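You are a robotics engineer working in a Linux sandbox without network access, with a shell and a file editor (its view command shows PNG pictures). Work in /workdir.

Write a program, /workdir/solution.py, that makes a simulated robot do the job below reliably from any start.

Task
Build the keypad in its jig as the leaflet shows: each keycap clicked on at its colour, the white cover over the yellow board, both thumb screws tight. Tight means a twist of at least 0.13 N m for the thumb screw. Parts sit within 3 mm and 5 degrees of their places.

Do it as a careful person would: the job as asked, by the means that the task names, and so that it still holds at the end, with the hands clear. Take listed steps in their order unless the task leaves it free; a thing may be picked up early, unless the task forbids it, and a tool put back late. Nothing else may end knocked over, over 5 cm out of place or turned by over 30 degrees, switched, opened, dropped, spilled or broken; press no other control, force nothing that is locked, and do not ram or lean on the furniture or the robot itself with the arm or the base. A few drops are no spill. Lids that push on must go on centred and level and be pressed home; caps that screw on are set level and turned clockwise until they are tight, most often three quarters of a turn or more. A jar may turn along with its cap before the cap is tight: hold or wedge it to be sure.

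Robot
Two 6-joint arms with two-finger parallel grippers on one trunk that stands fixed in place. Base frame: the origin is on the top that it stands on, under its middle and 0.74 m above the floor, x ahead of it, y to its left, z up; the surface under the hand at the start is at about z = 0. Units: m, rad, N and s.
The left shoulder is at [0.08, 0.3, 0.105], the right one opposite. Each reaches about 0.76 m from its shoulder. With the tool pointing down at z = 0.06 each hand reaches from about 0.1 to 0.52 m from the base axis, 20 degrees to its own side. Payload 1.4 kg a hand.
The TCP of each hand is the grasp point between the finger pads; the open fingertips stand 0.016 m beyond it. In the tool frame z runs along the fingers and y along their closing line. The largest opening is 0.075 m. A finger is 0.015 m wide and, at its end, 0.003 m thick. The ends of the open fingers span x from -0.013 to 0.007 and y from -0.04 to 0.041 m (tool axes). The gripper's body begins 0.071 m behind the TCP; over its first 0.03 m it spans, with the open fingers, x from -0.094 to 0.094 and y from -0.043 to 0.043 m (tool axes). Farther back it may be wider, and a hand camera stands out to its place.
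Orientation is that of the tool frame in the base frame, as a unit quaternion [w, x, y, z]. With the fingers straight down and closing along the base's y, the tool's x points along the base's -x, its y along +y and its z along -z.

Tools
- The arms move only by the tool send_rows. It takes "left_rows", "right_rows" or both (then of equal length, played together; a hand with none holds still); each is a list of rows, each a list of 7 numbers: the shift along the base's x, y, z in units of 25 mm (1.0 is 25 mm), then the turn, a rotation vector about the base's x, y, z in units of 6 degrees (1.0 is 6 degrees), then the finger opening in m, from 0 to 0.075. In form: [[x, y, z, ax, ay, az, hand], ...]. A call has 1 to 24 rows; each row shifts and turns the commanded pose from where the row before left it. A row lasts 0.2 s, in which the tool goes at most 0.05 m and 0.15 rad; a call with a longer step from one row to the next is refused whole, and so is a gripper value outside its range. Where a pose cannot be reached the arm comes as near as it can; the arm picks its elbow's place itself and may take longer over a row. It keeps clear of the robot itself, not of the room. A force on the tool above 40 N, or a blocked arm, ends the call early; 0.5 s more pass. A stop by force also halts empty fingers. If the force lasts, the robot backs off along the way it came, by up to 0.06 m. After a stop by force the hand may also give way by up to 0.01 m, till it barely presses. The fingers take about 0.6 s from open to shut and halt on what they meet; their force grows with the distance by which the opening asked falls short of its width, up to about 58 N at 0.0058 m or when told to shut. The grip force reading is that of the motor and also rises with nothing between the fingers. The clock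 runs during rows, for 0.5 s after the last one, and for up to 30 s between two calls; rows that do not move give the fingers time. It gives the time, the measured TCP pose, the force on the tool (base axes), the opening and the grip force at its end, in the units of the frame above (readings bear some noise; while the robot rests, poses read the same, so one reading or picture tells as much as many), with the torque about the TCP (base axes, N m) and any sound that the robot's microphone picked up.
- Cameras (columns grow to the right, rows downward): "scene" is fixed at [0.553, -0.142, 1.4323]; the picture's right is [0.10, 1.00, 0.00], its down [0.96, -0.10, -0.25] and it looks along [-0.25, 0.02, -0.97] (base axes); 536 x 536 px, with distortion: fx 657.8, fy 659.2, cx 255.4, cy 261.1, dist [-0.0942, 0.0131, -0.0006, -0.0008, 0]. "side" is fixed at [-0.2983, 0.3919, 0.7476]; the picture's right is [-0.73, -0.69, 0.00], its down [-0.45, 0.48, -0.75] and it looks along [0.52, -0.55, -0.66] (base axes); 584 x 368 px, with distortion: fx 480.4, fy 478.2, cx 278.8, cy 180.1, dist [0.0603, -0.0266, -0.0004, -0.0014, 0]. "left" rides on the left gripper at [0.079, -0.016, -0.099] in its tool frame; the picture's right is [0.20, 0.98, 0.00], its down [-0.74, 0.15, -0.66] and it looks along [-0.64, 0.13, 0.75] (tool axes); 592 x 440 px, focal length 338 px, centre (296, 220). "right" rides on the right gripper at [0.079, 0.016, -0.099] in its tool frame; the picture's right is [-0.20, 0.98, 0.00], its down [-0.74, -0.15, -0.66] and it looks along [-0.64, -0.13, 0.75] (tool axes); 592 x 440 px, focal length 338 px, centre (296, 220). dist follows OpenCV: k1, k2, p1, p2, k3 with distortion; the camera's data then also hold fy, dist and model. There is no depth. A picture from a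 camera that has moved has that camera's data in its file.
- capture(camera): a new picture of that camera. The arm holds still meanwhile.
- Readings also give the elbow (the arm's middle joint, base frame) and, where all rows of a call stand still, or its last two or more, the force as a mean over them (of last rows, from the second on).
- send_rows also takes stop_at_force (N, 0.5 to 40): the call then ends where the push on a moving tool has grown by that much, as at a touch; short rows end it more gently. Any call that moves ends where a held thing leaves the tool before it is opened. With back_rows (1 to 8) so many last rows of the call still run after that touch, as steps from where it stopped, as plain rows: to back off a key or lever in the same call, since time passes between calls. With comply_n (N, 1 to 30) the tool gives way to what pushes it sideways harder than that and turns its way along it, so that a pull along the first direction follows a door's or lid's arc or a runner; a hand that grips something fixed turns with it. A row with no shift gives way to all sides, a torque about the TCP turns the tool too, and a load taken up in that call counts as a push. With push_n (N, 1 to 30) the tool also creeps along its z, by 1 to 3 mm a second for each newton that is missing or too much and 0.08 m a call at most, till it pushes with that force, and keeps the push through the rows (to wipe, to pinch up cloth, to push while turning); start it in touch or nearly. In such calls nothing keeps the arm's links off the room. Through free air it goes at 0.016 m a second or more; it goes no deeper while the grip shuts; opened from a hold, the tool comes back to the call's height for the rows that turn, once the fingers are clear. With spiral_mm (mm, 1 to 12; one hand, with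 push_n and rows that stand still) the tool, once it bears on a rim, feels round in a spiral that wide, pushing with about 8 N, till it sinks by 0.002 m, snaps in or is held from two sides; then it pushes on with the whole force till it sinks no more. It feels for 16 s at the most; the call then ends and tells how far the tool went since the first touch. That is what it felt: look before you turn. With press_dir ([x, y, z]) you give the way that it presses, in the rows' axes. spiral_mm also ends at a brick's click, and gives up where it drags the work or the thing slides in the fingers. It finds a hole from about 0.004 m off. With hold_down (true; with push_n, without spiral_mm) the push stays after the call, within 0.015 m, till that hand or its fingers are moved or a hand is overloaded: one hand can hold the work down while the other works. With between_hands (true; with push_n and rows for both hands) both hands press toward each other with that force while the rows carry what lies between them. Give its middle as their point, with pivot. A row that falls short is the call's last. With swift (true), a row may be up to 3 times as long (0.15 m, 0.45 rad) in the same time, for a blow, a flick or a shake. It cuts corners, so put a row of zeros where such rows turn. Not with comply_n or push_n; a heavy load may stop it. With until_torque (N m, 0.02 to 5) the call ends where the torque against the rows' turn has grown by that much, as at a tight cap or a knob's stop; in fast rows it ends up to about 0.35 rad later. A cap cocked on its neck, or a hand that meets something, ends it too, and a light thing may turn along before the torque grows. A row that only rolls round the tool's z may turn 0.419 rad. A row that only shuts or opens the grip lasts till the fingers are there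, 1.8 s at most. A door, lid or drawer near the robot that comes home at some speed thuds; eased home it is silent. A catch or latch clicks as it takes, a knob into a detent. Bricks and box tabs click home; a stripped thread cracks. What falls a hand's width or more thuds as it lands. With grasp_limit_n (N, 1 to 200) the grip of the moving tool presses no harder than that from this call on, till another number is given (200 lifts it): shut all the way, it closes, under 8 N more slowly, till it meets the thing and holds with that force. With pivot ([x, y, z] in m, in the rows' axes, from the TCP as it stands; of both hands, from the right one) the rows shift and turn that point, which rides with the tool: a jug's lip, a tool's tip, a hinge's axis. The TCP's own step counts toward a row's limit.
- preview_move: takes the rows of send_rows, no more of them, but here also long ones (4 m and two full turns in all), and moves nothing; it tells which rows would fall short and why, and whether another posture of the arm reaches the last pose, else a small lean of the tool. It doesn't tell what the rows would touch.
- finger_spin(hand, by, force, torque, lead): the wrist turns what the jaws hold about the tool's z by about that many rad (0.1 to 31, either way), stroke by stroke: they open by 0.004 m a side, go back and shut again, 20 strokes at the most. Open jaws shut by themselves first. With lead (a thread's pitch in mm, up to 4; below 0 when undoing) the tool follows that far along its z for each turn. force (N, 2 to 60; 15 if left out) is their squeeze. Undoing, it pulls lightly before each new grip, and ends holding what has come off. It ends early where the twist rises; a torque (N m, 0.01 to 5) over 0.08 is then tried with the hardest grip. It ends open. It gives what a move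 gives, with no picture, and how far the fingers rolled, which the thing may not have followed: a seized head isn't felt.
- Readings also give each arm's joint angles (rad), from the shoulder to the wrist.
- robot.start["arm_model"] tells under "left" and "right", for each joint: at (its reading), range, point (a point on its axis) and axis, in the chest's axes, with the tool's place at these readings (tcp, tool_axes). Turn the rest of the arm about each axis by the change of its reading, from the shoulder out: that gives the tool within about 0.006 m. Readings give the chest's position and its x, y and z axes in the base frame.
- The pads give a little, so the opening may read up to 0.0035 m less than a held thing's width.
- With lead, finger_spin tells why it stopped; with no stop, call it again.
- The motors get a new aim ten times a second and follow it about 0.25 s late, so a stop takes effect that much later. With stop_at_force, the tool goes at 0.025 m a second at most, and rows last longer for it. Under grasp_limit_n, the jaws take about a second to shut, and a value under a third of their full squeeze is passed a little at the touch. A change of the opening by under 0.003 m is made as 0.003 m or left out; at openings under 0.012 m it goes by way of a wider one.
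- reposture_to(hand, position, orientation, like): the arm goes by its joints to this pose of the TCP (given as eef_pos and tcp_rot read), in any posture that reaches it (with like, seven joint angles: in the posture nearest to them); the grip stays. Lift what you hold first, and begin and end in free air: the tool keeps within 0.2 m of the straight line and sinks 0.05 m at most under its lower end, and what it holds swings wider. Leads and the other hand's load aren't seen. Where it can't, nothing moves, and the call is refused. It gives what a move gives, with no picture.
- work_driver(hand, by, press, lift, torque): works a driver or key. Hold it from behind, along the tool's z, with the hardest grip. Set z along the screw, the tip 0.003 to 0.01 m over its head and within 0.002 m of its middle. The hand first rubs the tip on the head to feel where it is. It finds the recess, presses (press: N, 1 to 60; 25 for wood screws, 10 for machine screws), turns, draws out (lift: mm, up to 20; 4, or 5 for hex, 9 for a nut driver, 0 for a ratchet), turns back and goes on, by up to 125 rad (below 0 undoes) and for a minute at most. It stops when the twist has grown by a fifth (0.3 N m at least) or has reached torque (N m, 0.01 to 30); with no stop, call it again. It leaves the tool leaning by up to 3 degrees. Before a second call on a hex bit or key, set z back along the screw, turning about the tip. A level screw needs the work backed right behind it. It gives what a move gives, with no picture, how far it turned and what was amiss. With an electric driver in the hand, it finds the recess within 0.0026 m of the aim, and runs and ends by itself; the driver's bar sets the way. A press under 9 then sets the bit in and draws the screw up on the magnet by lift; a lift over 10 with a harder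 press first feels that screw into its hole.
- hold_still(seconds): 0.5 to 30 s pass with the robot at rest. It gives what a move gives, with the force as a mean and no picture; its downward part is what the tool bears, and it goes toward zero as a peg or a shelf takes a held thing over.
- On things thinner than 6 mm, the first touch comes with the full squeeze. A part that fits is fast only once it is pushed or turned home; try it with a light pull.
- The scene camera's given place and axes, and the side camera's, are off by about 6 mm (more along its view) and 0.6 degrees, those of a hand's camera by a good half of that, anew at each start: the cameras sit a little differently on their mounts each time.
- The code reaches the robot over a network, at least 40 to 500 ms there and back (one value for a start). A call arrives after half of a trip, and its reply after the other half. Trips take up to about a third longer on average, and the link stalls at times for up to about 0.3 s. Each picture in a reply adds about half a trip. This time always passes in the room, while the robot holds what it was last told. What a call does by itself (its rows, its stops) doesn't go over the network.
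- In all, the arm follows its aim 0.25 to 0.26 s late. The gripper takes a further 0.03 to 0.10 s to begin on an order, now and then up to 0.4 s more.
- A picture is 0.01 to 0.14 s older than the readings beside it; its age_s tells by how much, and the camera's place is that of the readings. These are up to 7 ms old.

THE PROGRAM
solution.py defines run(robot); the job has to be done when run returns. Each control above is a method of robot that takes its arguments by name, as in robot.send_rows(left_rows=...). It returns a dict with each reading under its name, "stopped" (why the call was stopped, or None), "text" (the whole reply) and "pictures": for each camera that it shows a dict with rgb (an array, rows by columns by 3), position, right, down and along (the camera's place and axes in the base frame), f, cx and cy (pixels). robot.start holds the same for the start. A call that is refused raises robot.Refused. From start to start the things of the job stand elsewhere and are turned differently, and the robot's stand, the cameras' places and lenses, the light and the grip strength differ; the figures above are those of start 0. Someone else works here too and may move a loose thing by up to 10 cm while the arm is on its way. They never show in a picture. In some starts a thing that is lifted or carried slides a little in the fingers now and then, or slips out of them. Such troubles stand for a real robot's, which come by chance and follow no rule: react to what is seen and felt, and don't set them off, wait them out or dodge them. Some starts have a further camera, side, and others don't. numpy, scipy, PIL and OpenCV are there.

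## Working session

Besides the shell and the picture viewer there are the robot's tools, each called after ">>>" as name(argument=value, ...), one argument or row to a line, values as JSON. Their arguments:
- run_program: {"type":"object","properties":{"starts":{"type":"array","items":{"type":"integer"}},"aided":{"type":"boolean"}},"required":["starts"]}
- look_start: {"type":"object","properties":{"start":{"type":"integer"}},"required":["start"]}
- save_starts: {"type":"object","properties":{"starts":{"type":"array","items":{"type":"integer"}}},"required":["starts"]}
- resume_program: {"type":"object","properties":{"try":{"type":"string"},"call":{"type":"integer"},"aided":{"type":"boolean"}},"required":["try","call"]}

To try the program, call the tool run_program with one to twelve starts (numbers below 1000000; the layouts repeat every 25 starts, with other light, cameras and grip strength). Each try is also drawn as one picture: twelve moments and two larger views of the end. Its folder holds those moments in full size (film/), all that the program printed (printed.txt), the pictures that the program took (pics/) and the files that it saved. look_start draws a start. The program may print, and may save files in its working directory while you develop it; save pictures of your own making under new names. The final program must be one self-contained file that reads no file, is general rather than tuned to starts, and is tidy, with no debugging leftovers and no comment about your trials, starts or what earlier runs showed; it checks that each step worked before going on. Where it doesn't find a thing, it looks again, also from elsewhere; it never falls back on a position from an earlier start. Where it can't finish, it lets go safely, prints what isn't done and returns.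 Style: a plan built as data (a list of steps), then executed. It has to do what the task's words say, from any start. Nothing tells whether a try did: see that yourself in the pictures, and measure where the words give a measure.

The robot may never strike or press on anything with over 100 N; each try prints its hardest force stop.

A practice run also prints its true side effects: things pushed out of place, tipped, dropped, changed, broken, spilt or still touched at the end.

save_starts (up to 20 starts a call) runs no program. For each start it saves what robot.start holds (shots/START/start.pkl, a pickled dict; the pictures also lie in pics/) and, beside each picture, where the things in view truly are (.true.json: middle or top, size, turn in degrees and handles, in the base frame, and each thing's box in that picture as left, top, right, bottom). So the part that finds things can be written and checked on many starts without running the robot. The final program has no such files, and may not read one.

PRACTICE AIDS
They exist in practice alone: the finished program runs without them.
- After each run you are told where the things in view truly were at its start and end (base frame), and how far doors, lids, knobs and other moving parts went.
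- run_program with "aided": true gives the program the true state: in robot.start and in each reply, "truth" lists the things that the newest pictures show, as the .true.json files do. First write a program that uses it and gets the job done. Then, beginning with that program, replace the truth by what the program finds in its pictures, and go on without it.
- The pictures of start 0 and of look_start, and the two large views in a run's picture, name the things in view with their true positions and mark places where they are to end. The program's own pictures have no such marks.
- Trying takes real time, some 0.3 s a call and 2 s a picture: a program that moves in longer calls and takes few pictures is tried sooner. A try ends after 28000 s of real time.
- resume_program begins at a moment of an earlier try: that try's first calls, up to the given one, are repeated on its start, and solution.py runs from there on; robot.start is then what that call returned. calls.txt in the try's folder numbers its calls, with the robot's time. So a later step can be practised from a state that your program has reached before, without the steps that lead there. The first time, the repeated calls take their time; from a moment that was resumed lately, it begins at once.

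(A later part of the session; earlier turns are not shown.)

```bash
cd /workdir; cat dev/topple.py; cat dev/run1.py; cat dev/trace.py; cat dev/debug.py; cat dev/mk.sh
```

```text
def topple(job,thing,tips):
    """dev: lay a round thing down (or on its head) on purpose"""
    kind=thing.kind
    for tip in tips:
        rooms=[job.room(a) for a in job.arms]
        ways=[(c,r,h) for c,h in (holds(kind) if upright(thing.T) else slanted_holds(kind)) for r in rooms]
        takes=grasps(ways,thing,thing.T)
        takes=[t for t in takes if abs(t.T[2,0])>0.5]
        spots,costs=free_spots(job.world,thing,job.table,job.bare)
        near=np.argsort(norm(spots[:,:2,3]-thing.T[:2,3],axis=1)+0.05*costs)[:6]
        rng=np.random.default_rng(DBG['calls']); opts=[]
        for n in near:
            for k in rng.permutation(24)[:12]:
                P=spots[n]@SPINS[k]@kind.tipped(np.radians(tip))
                for t in takes:
                    for p in grasps(ways_of([t]),thing,P): opts.append((p.cost+costs[n]+rng.random(),t,P,p))
            if opts: break
        _,t,P,p=min(opts,key=lambda o:o[0])
        job.pick(thing,t); job.set_down(thing,P,grasps([(0,job.room(thing.holder),inverse(thing.grip))],thing,P)[0])
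        thing.T=flat(*thing.middle[:2],np.arctan2(P[1,2],P[0,2]))@kind.tipped(np.radians(90*round(tip/90))); keep=thing.T
        log('TOPPLED',kind.name,tip,thing.middle*1e3,thing.T[:3,2].round(2).tolist())
        job.inspect(thing)
        with open(f'ck{DBG["calls"]:04d}.pkl','wb') as f: _P(f).dump((job,3))
        if thing.T[:3,2]@keep[:3,2]<0.8:
            log('MISIDENTIFIED'); job.world.relocate(thing,shifted(keep,(thing.middle-apply(keep,UP*kind.waist))*(1,1,0)),doubt(2,.2,.05,8))
def run(robot):
    import traceback
    job=Job(Spy(robot)); DBG['job']=job; DBG['quiet']=True
    for name,skill,args in PLAN[:3]: job.carry_out(getattr(Job,skill.__name__),args)
    DBG['quiet']=False
    w=job.world
    for kind,n,tips in ((CAPS['black'],0,(65,)),(CAPS['red'],0,(65,)),(SCREW,0,(65,)),(CAPS['black'],1,(65,155)),(CAPS['green'],0,(65,155)),(SCREW,1,(65,155))):
        try: topple(job,w.of(kind)[n],tips)
        except Exception as e: log(traceback.format_exc()); job.recover(); job.give_up()
    job.clear()
    with open(f'ck{DBG["calls"]:04d}.pkl','wb') as f: _P(f).dump((job,3))
_rec=Job.recover
def _r(self):
    import sys; log('TROUBLE',sys.exc_info()[1]); DBG['quiet']=False; return _rec(self)
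Job.recover=_r
def run(robot):
    import traceback,resource
    job=Job(Spy(robot)); first=0
    RES=None
    SKIP=()
    if RES: job,first=load_ck(robot,*RES)
    DBG['job']=job
    for n,(name,skill,args) in list(enumerate(PLAN))[first:]:
        if any(s in name for s in SKIP): continue
        t0=_time.process_time(); log('STEP',name); DBG['quiet']=n<3; done=False
        try:
            done=job.carry_out(getattr(Job,skill.__name__),args)
            if not done: log('GIVE UP'); job.give_up()
        except Exception as e: log(traceback.format_exc()); print('EXC',repr(e))
        if not done: print('FAILED',name); break
        with open(f'ck{DBG["calls"]:04d}.pkl','wb') as f: _P(f).dump((job,n+1))
        log('CK',f'cpu {_time.process_time()-t0:.0f} clock {DBG.get("clock")}')
    print('calls',DBG['calls'],'cpu',int(_time.process_time()),'MB',resource.getrusage(0).ru_maxrss//1000)
# ---- dev only: tracing of the job
def log(*a):
    with open('log.txt','a') as f: print(f'{DBG["calls"]:4d}',*a,file=f)
def _spy_get(s,k):
    def f(**kw):
        if DBG['calls']>DBG.get('cap',900): raise RuntimeError('call cap')
        try: o=getattr(s.r,k)(**kw)
        except s.Refused as e: DBG['calls']+=1; log('   REFUSED',k,e); raise
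        DBG['calls']+=1; s.last=o
        if k=='capture': s.truth=o.get('truth')
        if k=='preview_move':
            if 'every row' not in o['text']: log('   preview',o['text'][:300].replace('\n',' / '))
        elif k!='capture':
            DBG['clock']=o['clock']
            extra={x:o[x] for x in o if not x.startswith(('left_','right_','chest','left joints','right joints')) and x not in('clock','text','truth','pictures','stops so far') and not x.startswith('stopped in') and o[x] is not None}
            if extra: log('   call',k,extra)
        return o
    return f
Spy.__getattr__=_spy_get
def _wrapm(cls,name,before=None,after=None):
    f=getattr(cls,name)
    def g(self,*a,**k):
        if before: before(self,*a,**k)
        r=f(self,*a,**k)
        if after: after(self,r,*a,**k)
        return r
    g.__name__=name; setattr(cls,name,g)
SC=[]
def _oa(self,r,view,thing,*a,**k):
    if r.sought: SC.append(f'{thing.kind.name[:5]}{"*" if thing.holder else ""} {r.score:.2f}')
_wrapm(World,'observe',None,_oa); _wrapm(World,'observe_held',None,_oa)
def _true(job,thing):
    tr=job.robot.truth
    if not tr: return
    tr=tr['things'] if isinstance(tr,dict) else tr
    key={'case':'keypad case','board':'keypad board','cover':'keypad cover'}.get(thing.kind.name,thing.kind.name)
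    c=[t for t in tr if key in t['name']]
    if not c: return
    t=min(c,key=lambda t:norm(np.array(t['centre'])-thing.place[:3,3]))
    y=np.radians(t['yaw']); y=y if thing.kind.round or abs(wrap(y-heading(thing.place)))<1.6 else y+np.pi
    T=flat(*t['centre'][:2],y,t['centre'][2]-t['size'][2]/2)
    return (T@flat(-0.0065,0) if thing.kind is CASE else T),t['tilt']
def _off(job):
    t=DBG.get('thing'); s=DBG.get('site'); P=job.place(s)
    return six(difference(t.place,P@flat(0,0,heading(t.place)-heading(P) if t.kind.round else 0)))
def _la(self,r,arm,*a,**k):
    t=DBG.get('thing'); s=DBG.get('site'); x=''
    if t is not None and s is not None:
        x='off '+_off(self)
        if s.base is not JIG and self.world.of(s.base):
            a,b=_true(self,t),_true(self,self.world.of(s.base)[0])
            if a and b: x+=f' TRUE {(a[0][:3,3]-(b[0]@s.at)[:3,3])*1e3} tilt {a[1]},{b[1]}'
    elif t is not None:
        a=_true(self,t); x=fmt(t.place)+(f' TRUE {fmt(a[0])} {a[1]}' if a else '')
    log('   look',' '.join(SC),x); SC.clear()
_wrapm(Job,'look',lambda s,*a,**k:SC.clear(),_la)
def _pb(self,thing,grasp):
    DBG['thing']=thing; DBG['site']=None
    log(' pick',thing.kind.name,fmt(thing.T),grasp.room.arm.side,f'cost {grasp.cost:.1f} lean {np.degrees(np.arcsin(grasp.T[2,0])):.0f}')
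def _pa(self,r,thing,grasp): log('   grip',six(difference(thing.grip,inverse(inverse(thing.T)@grasp.T))),thing.holder.width)
_wrapm(Job,'pick',_pb,_pa)
def _qb(self,thing,site,grasp):
    DBG['thing']=thing; DBG['site']=site; log(' put',thing.kind.name,fmt(self.place(site)),site.ledge,f'cost {grasp.cost:.1f} tool x {grasp.T[:3,0].round(2).tolist()}')
_wrapm(Job,'put',_qb)
_wrapm(Job,'seated',lambda s,t,site: log('   contact',_off(s),t.holder.force),lambda s,r,t,site: log('   SEATED' if r else '   MISSED',t.kind.name,site.ledge))
_wrapm(Arm,'lower',None,lambda s,r,a,b,*x: r or log('   lowered',six(difference(s.T,b)),s.force))
def _tb(self,kind,site):
    DBG['site']=site; DBG['thing']=min(self.world.of(kind),key=lambda t:norm(t.T[:3,3]-self.place(site)[:3,3]))
_wrapm(Job,'tighten',_tb)
_wrapm(Arm,'spin',lambda s,a: log('   spin from',(s.T[:3,3]-DBG['thing'].T[:3,3])*1e3,f'{s.side} by {a:.2f} q6 {s.joints[5]:.2f}'),lambda s,r,a: log('   spin to',(s.T[:3,3]-DBG['thing'].T[:3,3])*1e3,s.width,f'q6 {s.joints[5]:.2f}'))
_wrapm(Job,'take_stock',None,lambda s,r,*v: log('STOCK missing',[k.name for k in s.missing()],*[f'\n      {t.kind.name} {fmt(t.T)}' for t in s.world.things if not t.fitted]))
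_wrapm(Job,'seek',lambda s,*a,**k: DBG.update(quiet=True),lambda s,*a,**k: DBG.update(quiet=False))
_id=identify
def identify(world,views,thing):
    q=DBG.get('quiet'); DBG['quiet']=True; r=_id(world,views,thing); DBG['quiet']=False
    for v in views: world.observe(v,thing,np.inf)
    DBG['quiet']=q; a=DBG.get('job') and _true(DBG['job'],thing)
    log('   IDENTIFY',thing.kind.name,f'{r:.2f} mid',thing.middle*1e3,'axis',thing.T[:3,2].round(2).tolist(),a and f'TRUE {fmt(a[0])} {a[1]}'); return r
_wrapm(World,'forget',lambda s,t: DBG.get('quiet') or log('   forget',t.kind.name))
_wrapm(Room,'route',None,lambda s,r,*a,**k: (r is None or len(r)>3) and log('   route',r and len(r)))
_ge=gland_evidence
def gland_evidence(*a):
    r=_ge(*a); log('   gland',round(r,3)); return r
# ---- dev only
import pickle as _pk, time as _time, os as _os
np.set_printoptions(precision=1,suppress=True,linewidth=200)
DBG=dict(n=0,calls=0)
def fmt(T): return f'[{T[0,3]*1e3:.1f} {T[1,3]*1e3:.1f} {T[2,3]*1e3:.1f} yaw {np.degrees(heading(T)):.1f} tilt {np.degrees(tilt(T)):.1f}]'
def six(d): return f'{d[:3]*1e3}{np.degrees(d[3:])}'
def dbg_draw(view,shape,T,others,label):
    if not hasattr(view,'dbg'):
        view.dbg=cv2.resize((255*(view.rgb/255)**0.8).astype(np.uint8)[:,:,::-1],None,fx=2,fy=2,interpolation=cv2.INTER_CUBIC); view.lines=0
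    o=Outline(view,shape,T,others,most=1500)
    if len(o.points):
        at,n,off,al=o.search(T,2)
        for p,f,a in zip(at,off,al):
            q=(p+0.5)*2-0.5; cv2.circle(view.dbg,(int(q[0]*16),int(q[1]*16)),14,(0,255,0) if a>0 and abs(f)<1 else (255,0,255),-1,cv2.LINE_AA,4)
    view.lines+=1; cv2.putText(view.dbg,label,(5,26*view.lines),0,0.8,(0,0,255),2)
    _os.makedirs('dbg',exist_ok=True); cv2.imwrite(f'dbg/{getattr(view,"n",0):03d}.jpg',view.dbg)
_match=World.match
def _m(self,view,thing,T,cov):
    f=_match(self,view,thing,T,cov)
    if not DBG.get('quiet'): dbg_draw(view,thing.kind.shape,f.T,self.scene(view,thing),f'{getattr(view,"n",0)} {thing.kind.name} {f.score:.2f} {f.count}')
    return f
World.match=_m
for _c in (Arm,FixedCamera):
    def _wrap(f):
        def g(self):
            v=f(self); v.n=DBG['calls']; return v
        return g
    _c.capture=_wrap(_c.capture)
class Spy:
    def __init__(s,r): s.r=r; s.start=r.start; s.Refused=r.Refused; s.truth=r.start.get('truth')
    def __getattr__(s,k):
        def f(**kw):
            o=getattr(s.r,k)(**kw); DBG['calls']+=1; s.truth=o.get('truth',s.truth); s.last=o
            if k!='capture':
                extra={x:o[x] for x in o if not x.startswith(('left_','right_','chest','left joints','right joints')) and x not in('clock','text','truth','pictures','stops so far') and not x.startswith('stopped in') and o[x] is not None}
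                if extra: print('   call',DBG['calls'],k,extra)
            return o
        return f
import io as _io
class _P(_pk.Pickler):
    def persistent_id(s,o):
        if isinstance(o,Spy): return 'robot'
        if isinstance(o,Kind): return 'K:'+o.name
        if isinstance(o,type) and globals().get(o.__name__) is o and o.__module__==__name__: return 'C:'+o.__name__
class _U(_pk.Unpickler):
    def persistent_load(s,p):
        if p=='robot': return s.robot
        if p[:2]=='C:': return globals()[p[2:]]
        return {k.name:k for k in list(globals().values())+list(CAPS.values()) if isinstance(k,Kind)}[p[2:]]
def save_ck(obj):
    with open(f'ck{DBG["calls"]:04d}.pkl','wb') as f: _P(f).dump(obj)
    print('CK',DBG['calls'])
def load_ck(robot,run,call):
    import glob
    u=_U(open(glob.glob(f'/workdir/runs/{run}*/ck{call:04d}.pkl')[0],'rb')); u.robot=Spy(robot); DBG['calls']=call
    return u.load()
REC=[]
_play=Arm.play
def _p(self,poses,still=1,**o):
    q0,a0=self.joints,self.aim; r=_play(self,poses,still,**o)
    REC.append(dict(side=self.side,q0=q0,a0=a0,q=self.joints,aim=self.aim,F=self.force,M=np.array(self.reply[self.side+'_wrist_torque']),o=o,n=len(poses),call=DBG['calls'],want=getattr(self,'_want',None))); self._want=None
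    with open('rec.pkl','wb') as f: _pk.dump(REC,f)
    return r
Arm.play=_p
_cmd=Arm.line
def _c2(self,a,j,*r,**k): self._want=j; return _cmd(self,a,j,*r,**k)
Arm.line=_c2
#!/bin/bash
# usage: mk.sh body.py  -> solution.py from the src parts plus a body
cd /workdir; cat src/[0-8]*.py "$@" > solution.py; python3 -m py_compile solution.py
```

```bash
cd /workdir; cat src/00_head.py src/10_geometry.py src/20_shapes.py src/30_vision.py src/40_kinematics.py
```

```text
from collections import Counter
from contextlib import suppress
from dataclasses import dataclass
from functools import lru_cache
from itertools import islice, product

import cv2
import numpy as np
from scipy.linalg import block_diag
from scipy.spatial import ConvexHull
from scipy.spatial.transform import Rotation

# ---------------------------------------------------------------- geometry

MM = 0.001
UP = np.array([0.0, 0.0, 1.0])
norm = np.linalg.norm


def unit(v):
    return v / norm(v, axis=-1, keepdims=True)


def turn(vector):
    return Rotation.from_rotvec(vector).as_matrix()


def turn_of(matrix):
    return Rotation.from_matrix(matrix).as_rotvec()


def pose(position=(0, 0, 0), rotation=None):
    T = np.eye(4)
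    T[:3, 3] = position
    if rotation is not None:
        T[:3, :3] = rotation
    return T


def flat(x, y, yaw=0.0, z=0.0):
    """The pose of something that lies level."""
    return pose((x, y, z), turn(UP * yaw))


def inverse(T):
    return pose(-T[:3, :3].T @ T[:3, 3], T[:3, :3].T)


def apply(T, points):
    return np.asarray(points) @ T[:3, :3].T + T[:3, 3]


def heading(T):
    return np.arctan2(T[1, 0], T[0, 0])


def tilt(T):
    return np.arccos(np.clip(T[2, 2], -1, 1))


def upright(T):
    return T[2, 2] > 0.95


def wrap(angle):
    return (angle + np.pi) % (2 * np.pi) - np.pi


def nudged(T, step):
    """T shifted and turned about its own origin by a six-vector in the parent's axes."""
    return pose(T[:3, 3] + step[:3], turn(step[3:]) @ T[:3, :3])


def difference(A, B):
    """The six-vector that nudges B into A."""
    return np.r_[A[:3, 3] - B[:3, 3], turn_of(A[:3, :3] @ B[:3, :3].T)]


def shifted(T, offset):
    return pose(T[:3, 3] + offset, T[:3, :3])


def doubt(across, up, tilting, turning):
    """The standard deviations of a pose, from mm and degrees."""
    return np.r_[np.array([across, across, up]) * MM, np.radians([tilting, tilting, turning])]


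def both(rotation):
    """A rotation that acts on six-vectors."""
    return np.kron(np.eye(2), rotation)


def lever(offset):
    """What a nudge of a body does at a point of it that lies so far away."""
    matrix = np.eye(6)
    matrix[:3, 3:] = np.cross(offset, np.eye(3))
    return matrix


# ---------------------------------------------------------------- shapes

COLOURS = dict(
    wood=(192, 163, 132), plate=(125, 125, 125), guide=(55, 85, 145), stop=(180, 48, 42),
    case=(72, 72, 76), floor=(55, 55, 59), brass=(170, 125, 35), hole=(45, 38, 32),
    yellow=(210, 162, 20), white=(222, 218, 212), steel=(135, 130, 126), stem=(205, 198, 182),
    red=(190, 50, 45), green=(48, 135, 65), blue=(48, 85, 175), orange=(222, 115, 38),
    black=(40, 38, 38), mint=(60, 160, 90), finger=(48, 45, 42), paper=(215, 206, 185),
    mirror=(192, 163, 132), metal=(135, 130, 126))
GLARE = dict(yellow=(235, 228, 215), steel=(240, 238, 235), metal=(205, 202, 196))
PALETTES = np.array([list({**COLOURS, **shiny}.values()) for shiny in ({}, GLARE, dict(metal=(66, 64, 60)))], float)
MATERIAL = {name: i for i, name in enumerate(COLOURS)}
SLABS = unit(np.array([(np.cos(a), np.sin(a), 0) for a in np.arange(8) * np.pi / 4]
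                      + [UP, -UP, (0, 265, 96.5), (0, -265, 96.5)]))


def box(x, y, length, width, low, high, corner=0.0):
    """The corners of an upright block, with its vertical edges rounded."""
    steps = np.radians([0, 45, 90] if corner else [45])
    outline = [(x + sx * (length / 2 - corner + corner * np.cos(a)), y + sy * (width / 2 - corner + corner * np.sin(a)))
               for sx in (-1, 1) for sy in (-1, 1) for a in steps]
    return np.array([(u, v, z) for u, v in outline for z in (low, high)])


def lathe(x, y, *rings, sides=20):
    """The corners of an upright round body, from its (diameter, height) rings."""
    angles = np.arange(sides) * 2 * np.pi / sides
    return np.array([(x + d / 2 * np.cos(a), y + d / 2 * np.sin(a), z) for d, z in rings for a in angles])


class Shape:
    """Convex solids, given as (corners in mm, material), with sample points along their edges."""

    def __init__(self, solids, spacing=2.5):
        solids = self.solids = list(solids)
        self.planes, self.balls, self.materials = [], [], []
        self.corners = np.vstack([corners for corners, _ in solids]) * MM
        self.radius, self.span = norm(self.corners, axis=1).max(), norm(self.corners[:, :2], axis=1).max()
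        self.bounds = np.array([(corners * MM @ SLABS.T).max(0) for corners, _ in solids if np.ptp(corners[:, 2]) > 0.3])
        ends, share, normals, first = [], [], [], 0
        for corners, material in solids:
            hull = ConvexHull(corners * MM)
            middle = corners.mean(0) * MM
            self.planes.append(np.unique(hull.equations.round(7), axis=0))
            self.balls.append((middle, norm(corners * MM - middle, axis=1).max()))
            self.materials.append(MATERIAL[material])
            thin = np.ptp(corners[:, 2]) < 0.3
            for face, others in enumerate(hull.neighbors):
                for k, other in enumerate(others):
                    a, b = hull.equations[face, :3], hull.equations[other, :3]
                    if other < face or a @ b > 0.9999 or (thin and max(a[2], b[2]) < 0.9):
                        continue
                    i, j = np.delete(hull.simplices[face], k)
                    count = max(1, round(norm(corners[i] - corners[j]) / spacing))
                    for t in (np.arange(count) + 0.5) / count:
                        ends.append((first + i, first + j))
                        share.append(t)
                        normals.append((a, b))
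            first += len(corners)
        self.palettes = PALETTES[[0] + [n for n in (1, 2) if (PALETTES[n] != PALETTES[0])[self.materials].any()]]
        self.ends, self.share, self.normals = np.array(ends), np.array(share)[:, None], np.array(normals)
        a, b = self.corners[self.ends[:, 0]], self.corners[self.ends[:, 1]]
        self.points, self.tangents = a + (b - a) * self.share, unit(b - a)
        self.sharp = (self.normals[:, 0] * self.normals[:, 1]).sum(1) < 0.6

    def distance(self, points):
        """A lower bound of how far each point is from the shape."""
        reach = points @ SLABS.T
        gaps = (reach - self.bounds.max(0)).max(1)
        near = gaps < 0.03
        gaps[near] = (reach[near, None] - self.bounds).max(2).min(1)
        return gaps

    def cast(self, eye, rays):
        """Distance, material (-1 for none) and normal of what each unit ray meets first."""
        depth, material, normal = np.full(len(rays), np.inf), np.full(len(rays), -1), np.tile(UP, (len(rays), 1))
        for planes, (middle, radius), paint in zip(self.planes, self.balls, self.materials):
            near = np.flatnonzero((middle - eye) @ (middle - eye) - (rays @ (middle - eye)) ** 2 <= radius ** 2)
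            if not len(near):
                continue
            slope = rays[near] @ planes[:, :3].T
            reach = -(planes[:, :3] @ eye + planes[:, 3]) / np.where(slope == 0, 1e-12, slope)
            entry = np.where(slope < 0, reach, -np.inf)
            face, enter = entry.argmax(1), entry.max(1)
            hit = (enter < np.where(slope < 0, np.inf, reach).min(1)) & (enter > 0) & (enter < depth[near])
            near = near[hit]
            depth[near], material[near], normal[near] = enter[hit], paint, planes[face[hit], :3]
        return depth, material, normal


# ---------------------------------------------------------------- pictures

OPPONENT = np.array([[0.17, 0.22, 0.11], [0.8, -0.8, 0.0], [0.35, 0.35, -0.7]])


def tone(rgb):
    """Brightness and two hues; differences of it do not depend on the light's strength or cast."""
    return np.log(rgb + 14.0) @ OPPONENT.T


def likeness(seen, expected):
    return 2 * (seen * expected).sum(-1) / ((seen ** 2).sum(-1) + (expected ** 2).sum(-1) + 1e-9)


class View:
    """A picture with its lens and its camera's pose."""

    def __init__(self, picture):
        self.rgb = np.ascontiguousarray(picture["rgb"], np.uint8)
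        axes = np.array([picture["right"], picture["down"], picture["along"]], float).T
        self.T = pose(picture["position"], Rotation.from_matrix(axes).as_matrix())
        self.focal = np.array([picture["f"], picture.get("fy", picture["f"])])
        self.centre = np.array([picture["cx"], picture["cy"]]) - 0.5
        self.dist = np.array(picture.get("dist", np.zeros(5)), float)
        self.free = np.zeros(self.rgb.shape[:2], np.uint8)
        self.free[3:-3, 3:-3] = 1

    def pixels(self, points):
        """Where points, given in the camera's axes, show."""
        xy = np.clip(points[..., :2] / np.maximum(points[..., 2:], 1e-3), -9, 9)
        if self.dist.any():
            k1, k2, p1, p2, k3 = self.dist
            x, y, r2 = xy[..., 0], xy[..., 1], np.minimum((xy ** 2).sum(-1), 2.5)
            gain = 1 + r2 * (k1 + r2 * (k2 + r2 * k3))
            xy = np.stack([x * gain + 2 * p1 * x * y + p2 * (r2 + 2 * x * x),
                           y * gain + p1 * (r2 + 2 * y * y) + 2 * p2 * x * y], -1)
        return xy * self.focal + self.centre

    def shows(self, pixels):
        u, v = np.moveaxis(np.rint(pixels).astype(int), -1, 0)
        return self.free[np.clip(v, 0, self.free.shape[0] - 1), np.clip(u, 0, self.free.shape[1] - 1)] > 0

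    def sample(self, pixels):
        grid = pixels.reshape(len(pixels), -1, 2).astype(np.float32)
        colours = cv2.remap(self.rgb, grid, None, cv2.INTER_LINEAR, borderMode=cv2.BORDER_REPLICATE)
        return np.float32(colours).reshape(pixels.shape[:-1] + (3,))

    def tones(self):
        return cv2.transform(cv2.log(np.float32(cv2.GaussianBlur(self.rgb, (0, 0), 1.1)) + 14), OPPONENT)

    def hide(self, points):
        """Leave out the part of the picture that these points, in the camera's axes, span."""
        if (points[:, 2] > 0).any():
            outline = cv2.convexHull(self.pixels(points).round().astype(np.int32))
            cv2.fillConvexPoly(self.free, outline, 0)
            cv2.polylines(self.free, [outline], True, 0, 6)


def render(scene, rays, palettes=PALETTES[:1]):
    """Depth and the possible tones along rays, in a scene of (shape, pose in the camera's axes) on the table."""
    depth, paint, light = np.full(len(rays), np.inf), np.full(len(rays), MATERIAL["wood"]), np.ones(len(rays))
    behind = paint.copy()
    for shape, T in scene:
        near = np.flatnonzero(norm(np.cross(rays, T[:3, 3]), axis=1) <= shape.radius)
        if len(near):
            far, material, normal = shape.cast(inverse(T)[:3, 3], rays[near] @ T[:3, :3])
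            first = far < depth[near]
            near = near[first]
            depth[near], paint[near], light[near] = far[first], material[first], 0.62 + 0.38 * normal[first, 2].clip(0)
            behind = np.where(paint == MATERIAL["mirror"], behind, paint)
    mirror = paint == MATERIAL["mirror"]  # It shows what lies behind it, or else the table.
    colours = np.concatenate([palettes[:, each] for each in (behind, paint)[:1 + mirror.any()]])
    return depth, tone(colours * np.where(mirror, 0.85, light)[:, None])


class Outline:
    """The edges that a shape at a pose (in the camera's axes) should show, with their changes of colour."""

    def __init__(self, view, shape, T, others=(), gap=1.5, most=600):
        self.view, eye = view, inverse(T)[:3, 3]
        facing = ((eye - shape.points)[:, None] * shape.normals).sum(-1) > 0
        seen = apply(T, shape.points)
        index = np.flatnonzero(((facing[:, 0] != facing[:, 1]) | (facing.all(1) & shape.sharp))
                               & (seen[:, 2] > 0.02) & view.shows(view.pixels(seen)))
        index = index[np.random.default_rng(0).permutation(len(index))[:3 * most]]
        rays, far = unit(seen[index]), norm(seen[index], axis=1)
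        across = np.cross(rays, shape.tangents[index] @ T[:3, :3].T)
        side = across / (norm(across, axis=1, keepdims=True) + 1e-9) * gap / view.focal[0]
        depth, tones = render([*others, (shape, T)], np.vstack([rays, unit(rays + side), unit(rays - side)]),
                              shape.palettes)
        (own, *beside), (_, one, other) = np.split(depth, 3), np.split(tones, 3, axis=1)
        keep = np.flatnonzero((own > far - 0.0004) & (np.minimum(*beside) > far - 0.012)
                              & (norm(one - other, axis=2)[0] > 0.12) & (norm(across, axis=1) > 0.25))[:most]
        self.changes = (one - other)[:, keep, None]
        self.strength = norm(self.changes[0, :, 0], axis=1)
        self.points, self.tangents = shape.points[index[keep]], shape.tangents[index[keep]]
        self.side = (side * far[:, None])[keep] @ T[:3, :3]

    def project(self, T):
        """The pixels of the edge points and the normals of the edges there."""
        at, ahead, beside = (self.view.pixels(apply(T, self.points + d)) for d in (0, self.tangents * 1e-4, self.side))
        normal = unit((ahead - at)[:, ::-1] * [1, -1] + 1e-12)
        return at, normal * np.sign(((beside - at) * normal).sum(1))[:, None]

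    def search(self, T, reach):
        """For each point: how far along its normal the picture has such an edge, and how alike that is."""
        at, normal = self.project(T)
        steps, rows = np.arange(-reach - 2, reach + 3), np.arange(len(at))
        line = at[:, None] + steps[:, None] * normal[:, None]
        along = (normal[:, ::-1] * [1, -1])[:, None]
        profile = sum(self.view.sample(line + k * along) for k in (-0.8, 0.8)) / 2
        ahead, behind = (profile[:, 3:-1] + profile[:, 4:]) / 2, (profile[:, 1:-3] + profile[:, :-4]) / 2
        alike = likeness(tone(ahead) - tone(behind), self.changes)
        weights = (self.changes @ OPPONENT) / ((ahead + behind) / 2 + 14)
        slope = profile[:, 2:] - profile[:, :-2]
        before, here, after = ((s * weights).sum(-1) for s in (slope[:, :-2], slope[:, 1:-1], slope[:, 2:]))
        alike *= (here >= before) & (here > after) & (here > 0) & self.view.shows(line[:, 2:-2])
        best = (alike.max(0) * np.exp(-0.5 * (steps[2:-2] / reach) ** 2)).argmax(1)
        chosen = alike[:, rows, best].argmax(0), rows, best
        alike, before, here, after = alike[chosen], before[chosen], here[chosen], after[chosen]
        offset = steps[2:-2][best] + np.clip(0.5 * (before - after) / np.minimum(before - 2 * here + after, -1e-9), -1, 1)
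        return at, normal, offset, np.where(alike > 0.3, alike, 0)

    def gradient(self, T, normal):
        """How a nudge of the pose moves each point along its normal, in pixels."""
        points = apply(T, self.points)
        pull = normal * self.view.focal / points[:, 2:]
        pull = np.c_[pull, -(pull * points[:, :2]).sum(1) / points[:, 2]]
        return np.c_[pull, np.cross(points - T[:3, 3], pull)]


@dataclass
class Fit:
    T: np.ndarray
    information: np.ndarray
    score: float = 0.0
    count: int = 0
    sought: int = 0


def fit(view, shape, T, prior, others=(), reaches=(8, 5, 3, 2, 2), expected=None):
    """Refine a shape's pose in the camera's axes; the score is the share of its edges that are found."""
    expected = T if expected is None else expected
    for n, reach in enumerate(reaches):
        if n in (0, len(reaches) - 2):
            outline = Outline(view, shape, T, others)
        if len(outline.points) < 8:
            return Fit(T, np.zeros((6, 6)))
        _, normal, offset, alike = outline.search(T, reach)
        J, step = outline.gradient(T, normal), np.zeros(6)
        trust = alike * np.minimum(outline.strength / 0.5, 1) * min(1.0, 150 / len(alike)) / 0.6 ** 2
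        for scale in (reach / 1.5, reach / 2.5, reach / 3.5, reach / 3.5):
            weight = trust / (1 + ((offset - J @ step) / scale) ** 2) ** 2
            information = J.T @ (J * weight[:, None])
            step = np.linalg.solve(information + prior, J.T @ (weight * offset) + prior @ difference(expected, T))
        T = nudged(T, step)
    found = (alike > 0) & (abs(offset - J @ step) < 1.0)
    strength = np.minimum(outline.strength, 0.6)
    return Fit(T, information, float(strength @ found / strength.sum()), int(found.sum()), len(found))


def best_shifts(view, shape, T, reach, others=()):
    """Slide the shape's outline over the picture: the pose where it matches best, and how well."""
    outline = Outline(view, shape, T, others, gap=2.0, most=160)
    if len(outline.points) < 8:
        return T, 0.0
    tones, (at, normal) = view.tones(), outline.project(T)
    steps = np.arange(-reach, reach + 1, 2.0)
    shifts = np.stack(np.meshgrid(steps, steps), -1).reshape(-1, 2)
    grid = (at[:, None] + shifts).astype(np.float32)
    one, other = (cv2.remap(tones, grid + np.float32(k * normal[:, None]), None, cv2.INTER_LINEAR,
                            borderMode=cv2.BORDER_REPLICATE) for k in (2.5, -2.5))
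    alike = likeness(one - other, np.float32(outline.changes)).max(0).clip(0) ** 2
    score = np.where(view.shows(grid), alike, 0.1).mean(0)
    best = (score * (1 - 0.15 * (shifts ** 2).sum(1) / reach ** 2)).argmax()
    middle = apply(T, outline.points).mean(0)
    goal = middle + np.r_[shifts[best] / view.focal * middle[2], 0]
    return pose(rotation=turn(np.cross(unit(middle), unit(goal)))) @ T, float(score[best])


# ---------------------------------------------------------------- arm kinematics

SIDES = dict(left=1, right=-1)
AXES = np.eye(3)[[2, 1, 1, 1, 0, 2]]
LINKS = np.array([(0.02, 0, 0), (0, 0, 0.264), (-0.06, 0, 0.245), (0, 0, 0.074), (0, 0, 0), (0.044, 0, 0.1663)])
LIMITS = np.array([(-2.58, 2.58), (-1.53, 2.05), (0.5, 3.05), (-1.535, 1.535), (-1.53, 1.53), (-2.059, 2.059)])
FOREARM, KINK = np.hypot(*LINKS[2, ::2]), np.arctan2(*LINKS[2, ::2])
DOWN = np.diag([-1.0, 1.0, -1.0])


def shoulder(side):
    return np.array([0.06, 0.3 * SIDES[side], 0.105])


def link_frames(side, joints, flaws=None):
    """The poses at the six joints and, last, of the tool; each can have a small flaw, in its own axes."""
    frames, T = [], pose(shoulder(side))
    for n, rotation in enumerate(turn(AXES * joints[:, None])):
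        frames.append(T if flaws is None else T @ flaws[n])
        T = frames[-1] @ pose(rotation @ LINKS[n], rotation)
    return frames + [T if flaws is None else T @ flaws[6]]


def posture_of(side, T):
    """Tool poses as swing, radius of the wrist, height of the tool, pitch, sideways lean and roll."""
    x, y, _ = np.moveaxis(T[..., :3, 3] - T[..., :3, :3] @ LINKS[5] - shoulder(side), -1, 0)
    T, radius = np.moveaxis(T, (-2, -1), (0, 1)), np.hypot(x, y)
    out, across = (x * T[0, :3] + y * T[1, :3]) / radius, (x * T[1, :3] - y * T[0, :3]) / radius
    return np.array([np.arctan2(y, x), radius, T[2, 3], np.arctan2(out[2], T[2, 2]) % (2 * np.pi),
                     -np.arcsin(np.clip(across[2], -1, 1)), np.arctan2(across[0], across[1])])


def pose_of(side, posture):
    swing, radius, height, pitch, lean, roll = posture
    rotation = Rotation.from_euler("ZYX", (swing, pitch, lean)).as_matrix() @ turn(UP * roll)
    x, y, _ = shoulder(side) + radius * np.array([np.cos(swing), np.sin(swing), 0]) + rotation @ LINKS[5]
    return pose((x, y, height), rotation)


def joints_for(side, T):
    """The joint angles that put the tool at T; where it is too far, the elbow is past its limit."""
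    swing, radius, height, pitch, lean, roll = posture_of(side, T)
    r = radius - LINKS[0, 0] - LINKS[3, 2] * np.sin(pitch)
    z = height - T[..., 2, :3] @ LINKS[5] - shoulder(side)[2] - LINKS[3, 2] * np.cos(pitch)
    upper = LINKS[1, 2]
    bend = np.arccos(np.clip((r * r + z * z - upper ** 2 - FOREARM ** 2) / (2 * upper * FOREARM), -1, 1))
    lift = np.arctan2(r, z) - np.arctan2(FOREARM * np.sin(bend), upper + FOREARM * np.cos(bend))
    return np.stack([swing, lift, bend - KINK, pitch - lift - bend + KINK, lean, roll], -1)


def distance(a, b):
    """About how far the hand goes between two sets of joint angles."""
    return abs(b - a) @ (0.45, 0.3, 0.3, 0.2, 0.2, 0.15)


def slack(joints):
    """How far the joints are from their nearest limit, in rad."""
    return np.minimum(joints - LIMITS[:, 0], LIMITS[:, 1] - joints).min(-1)
```

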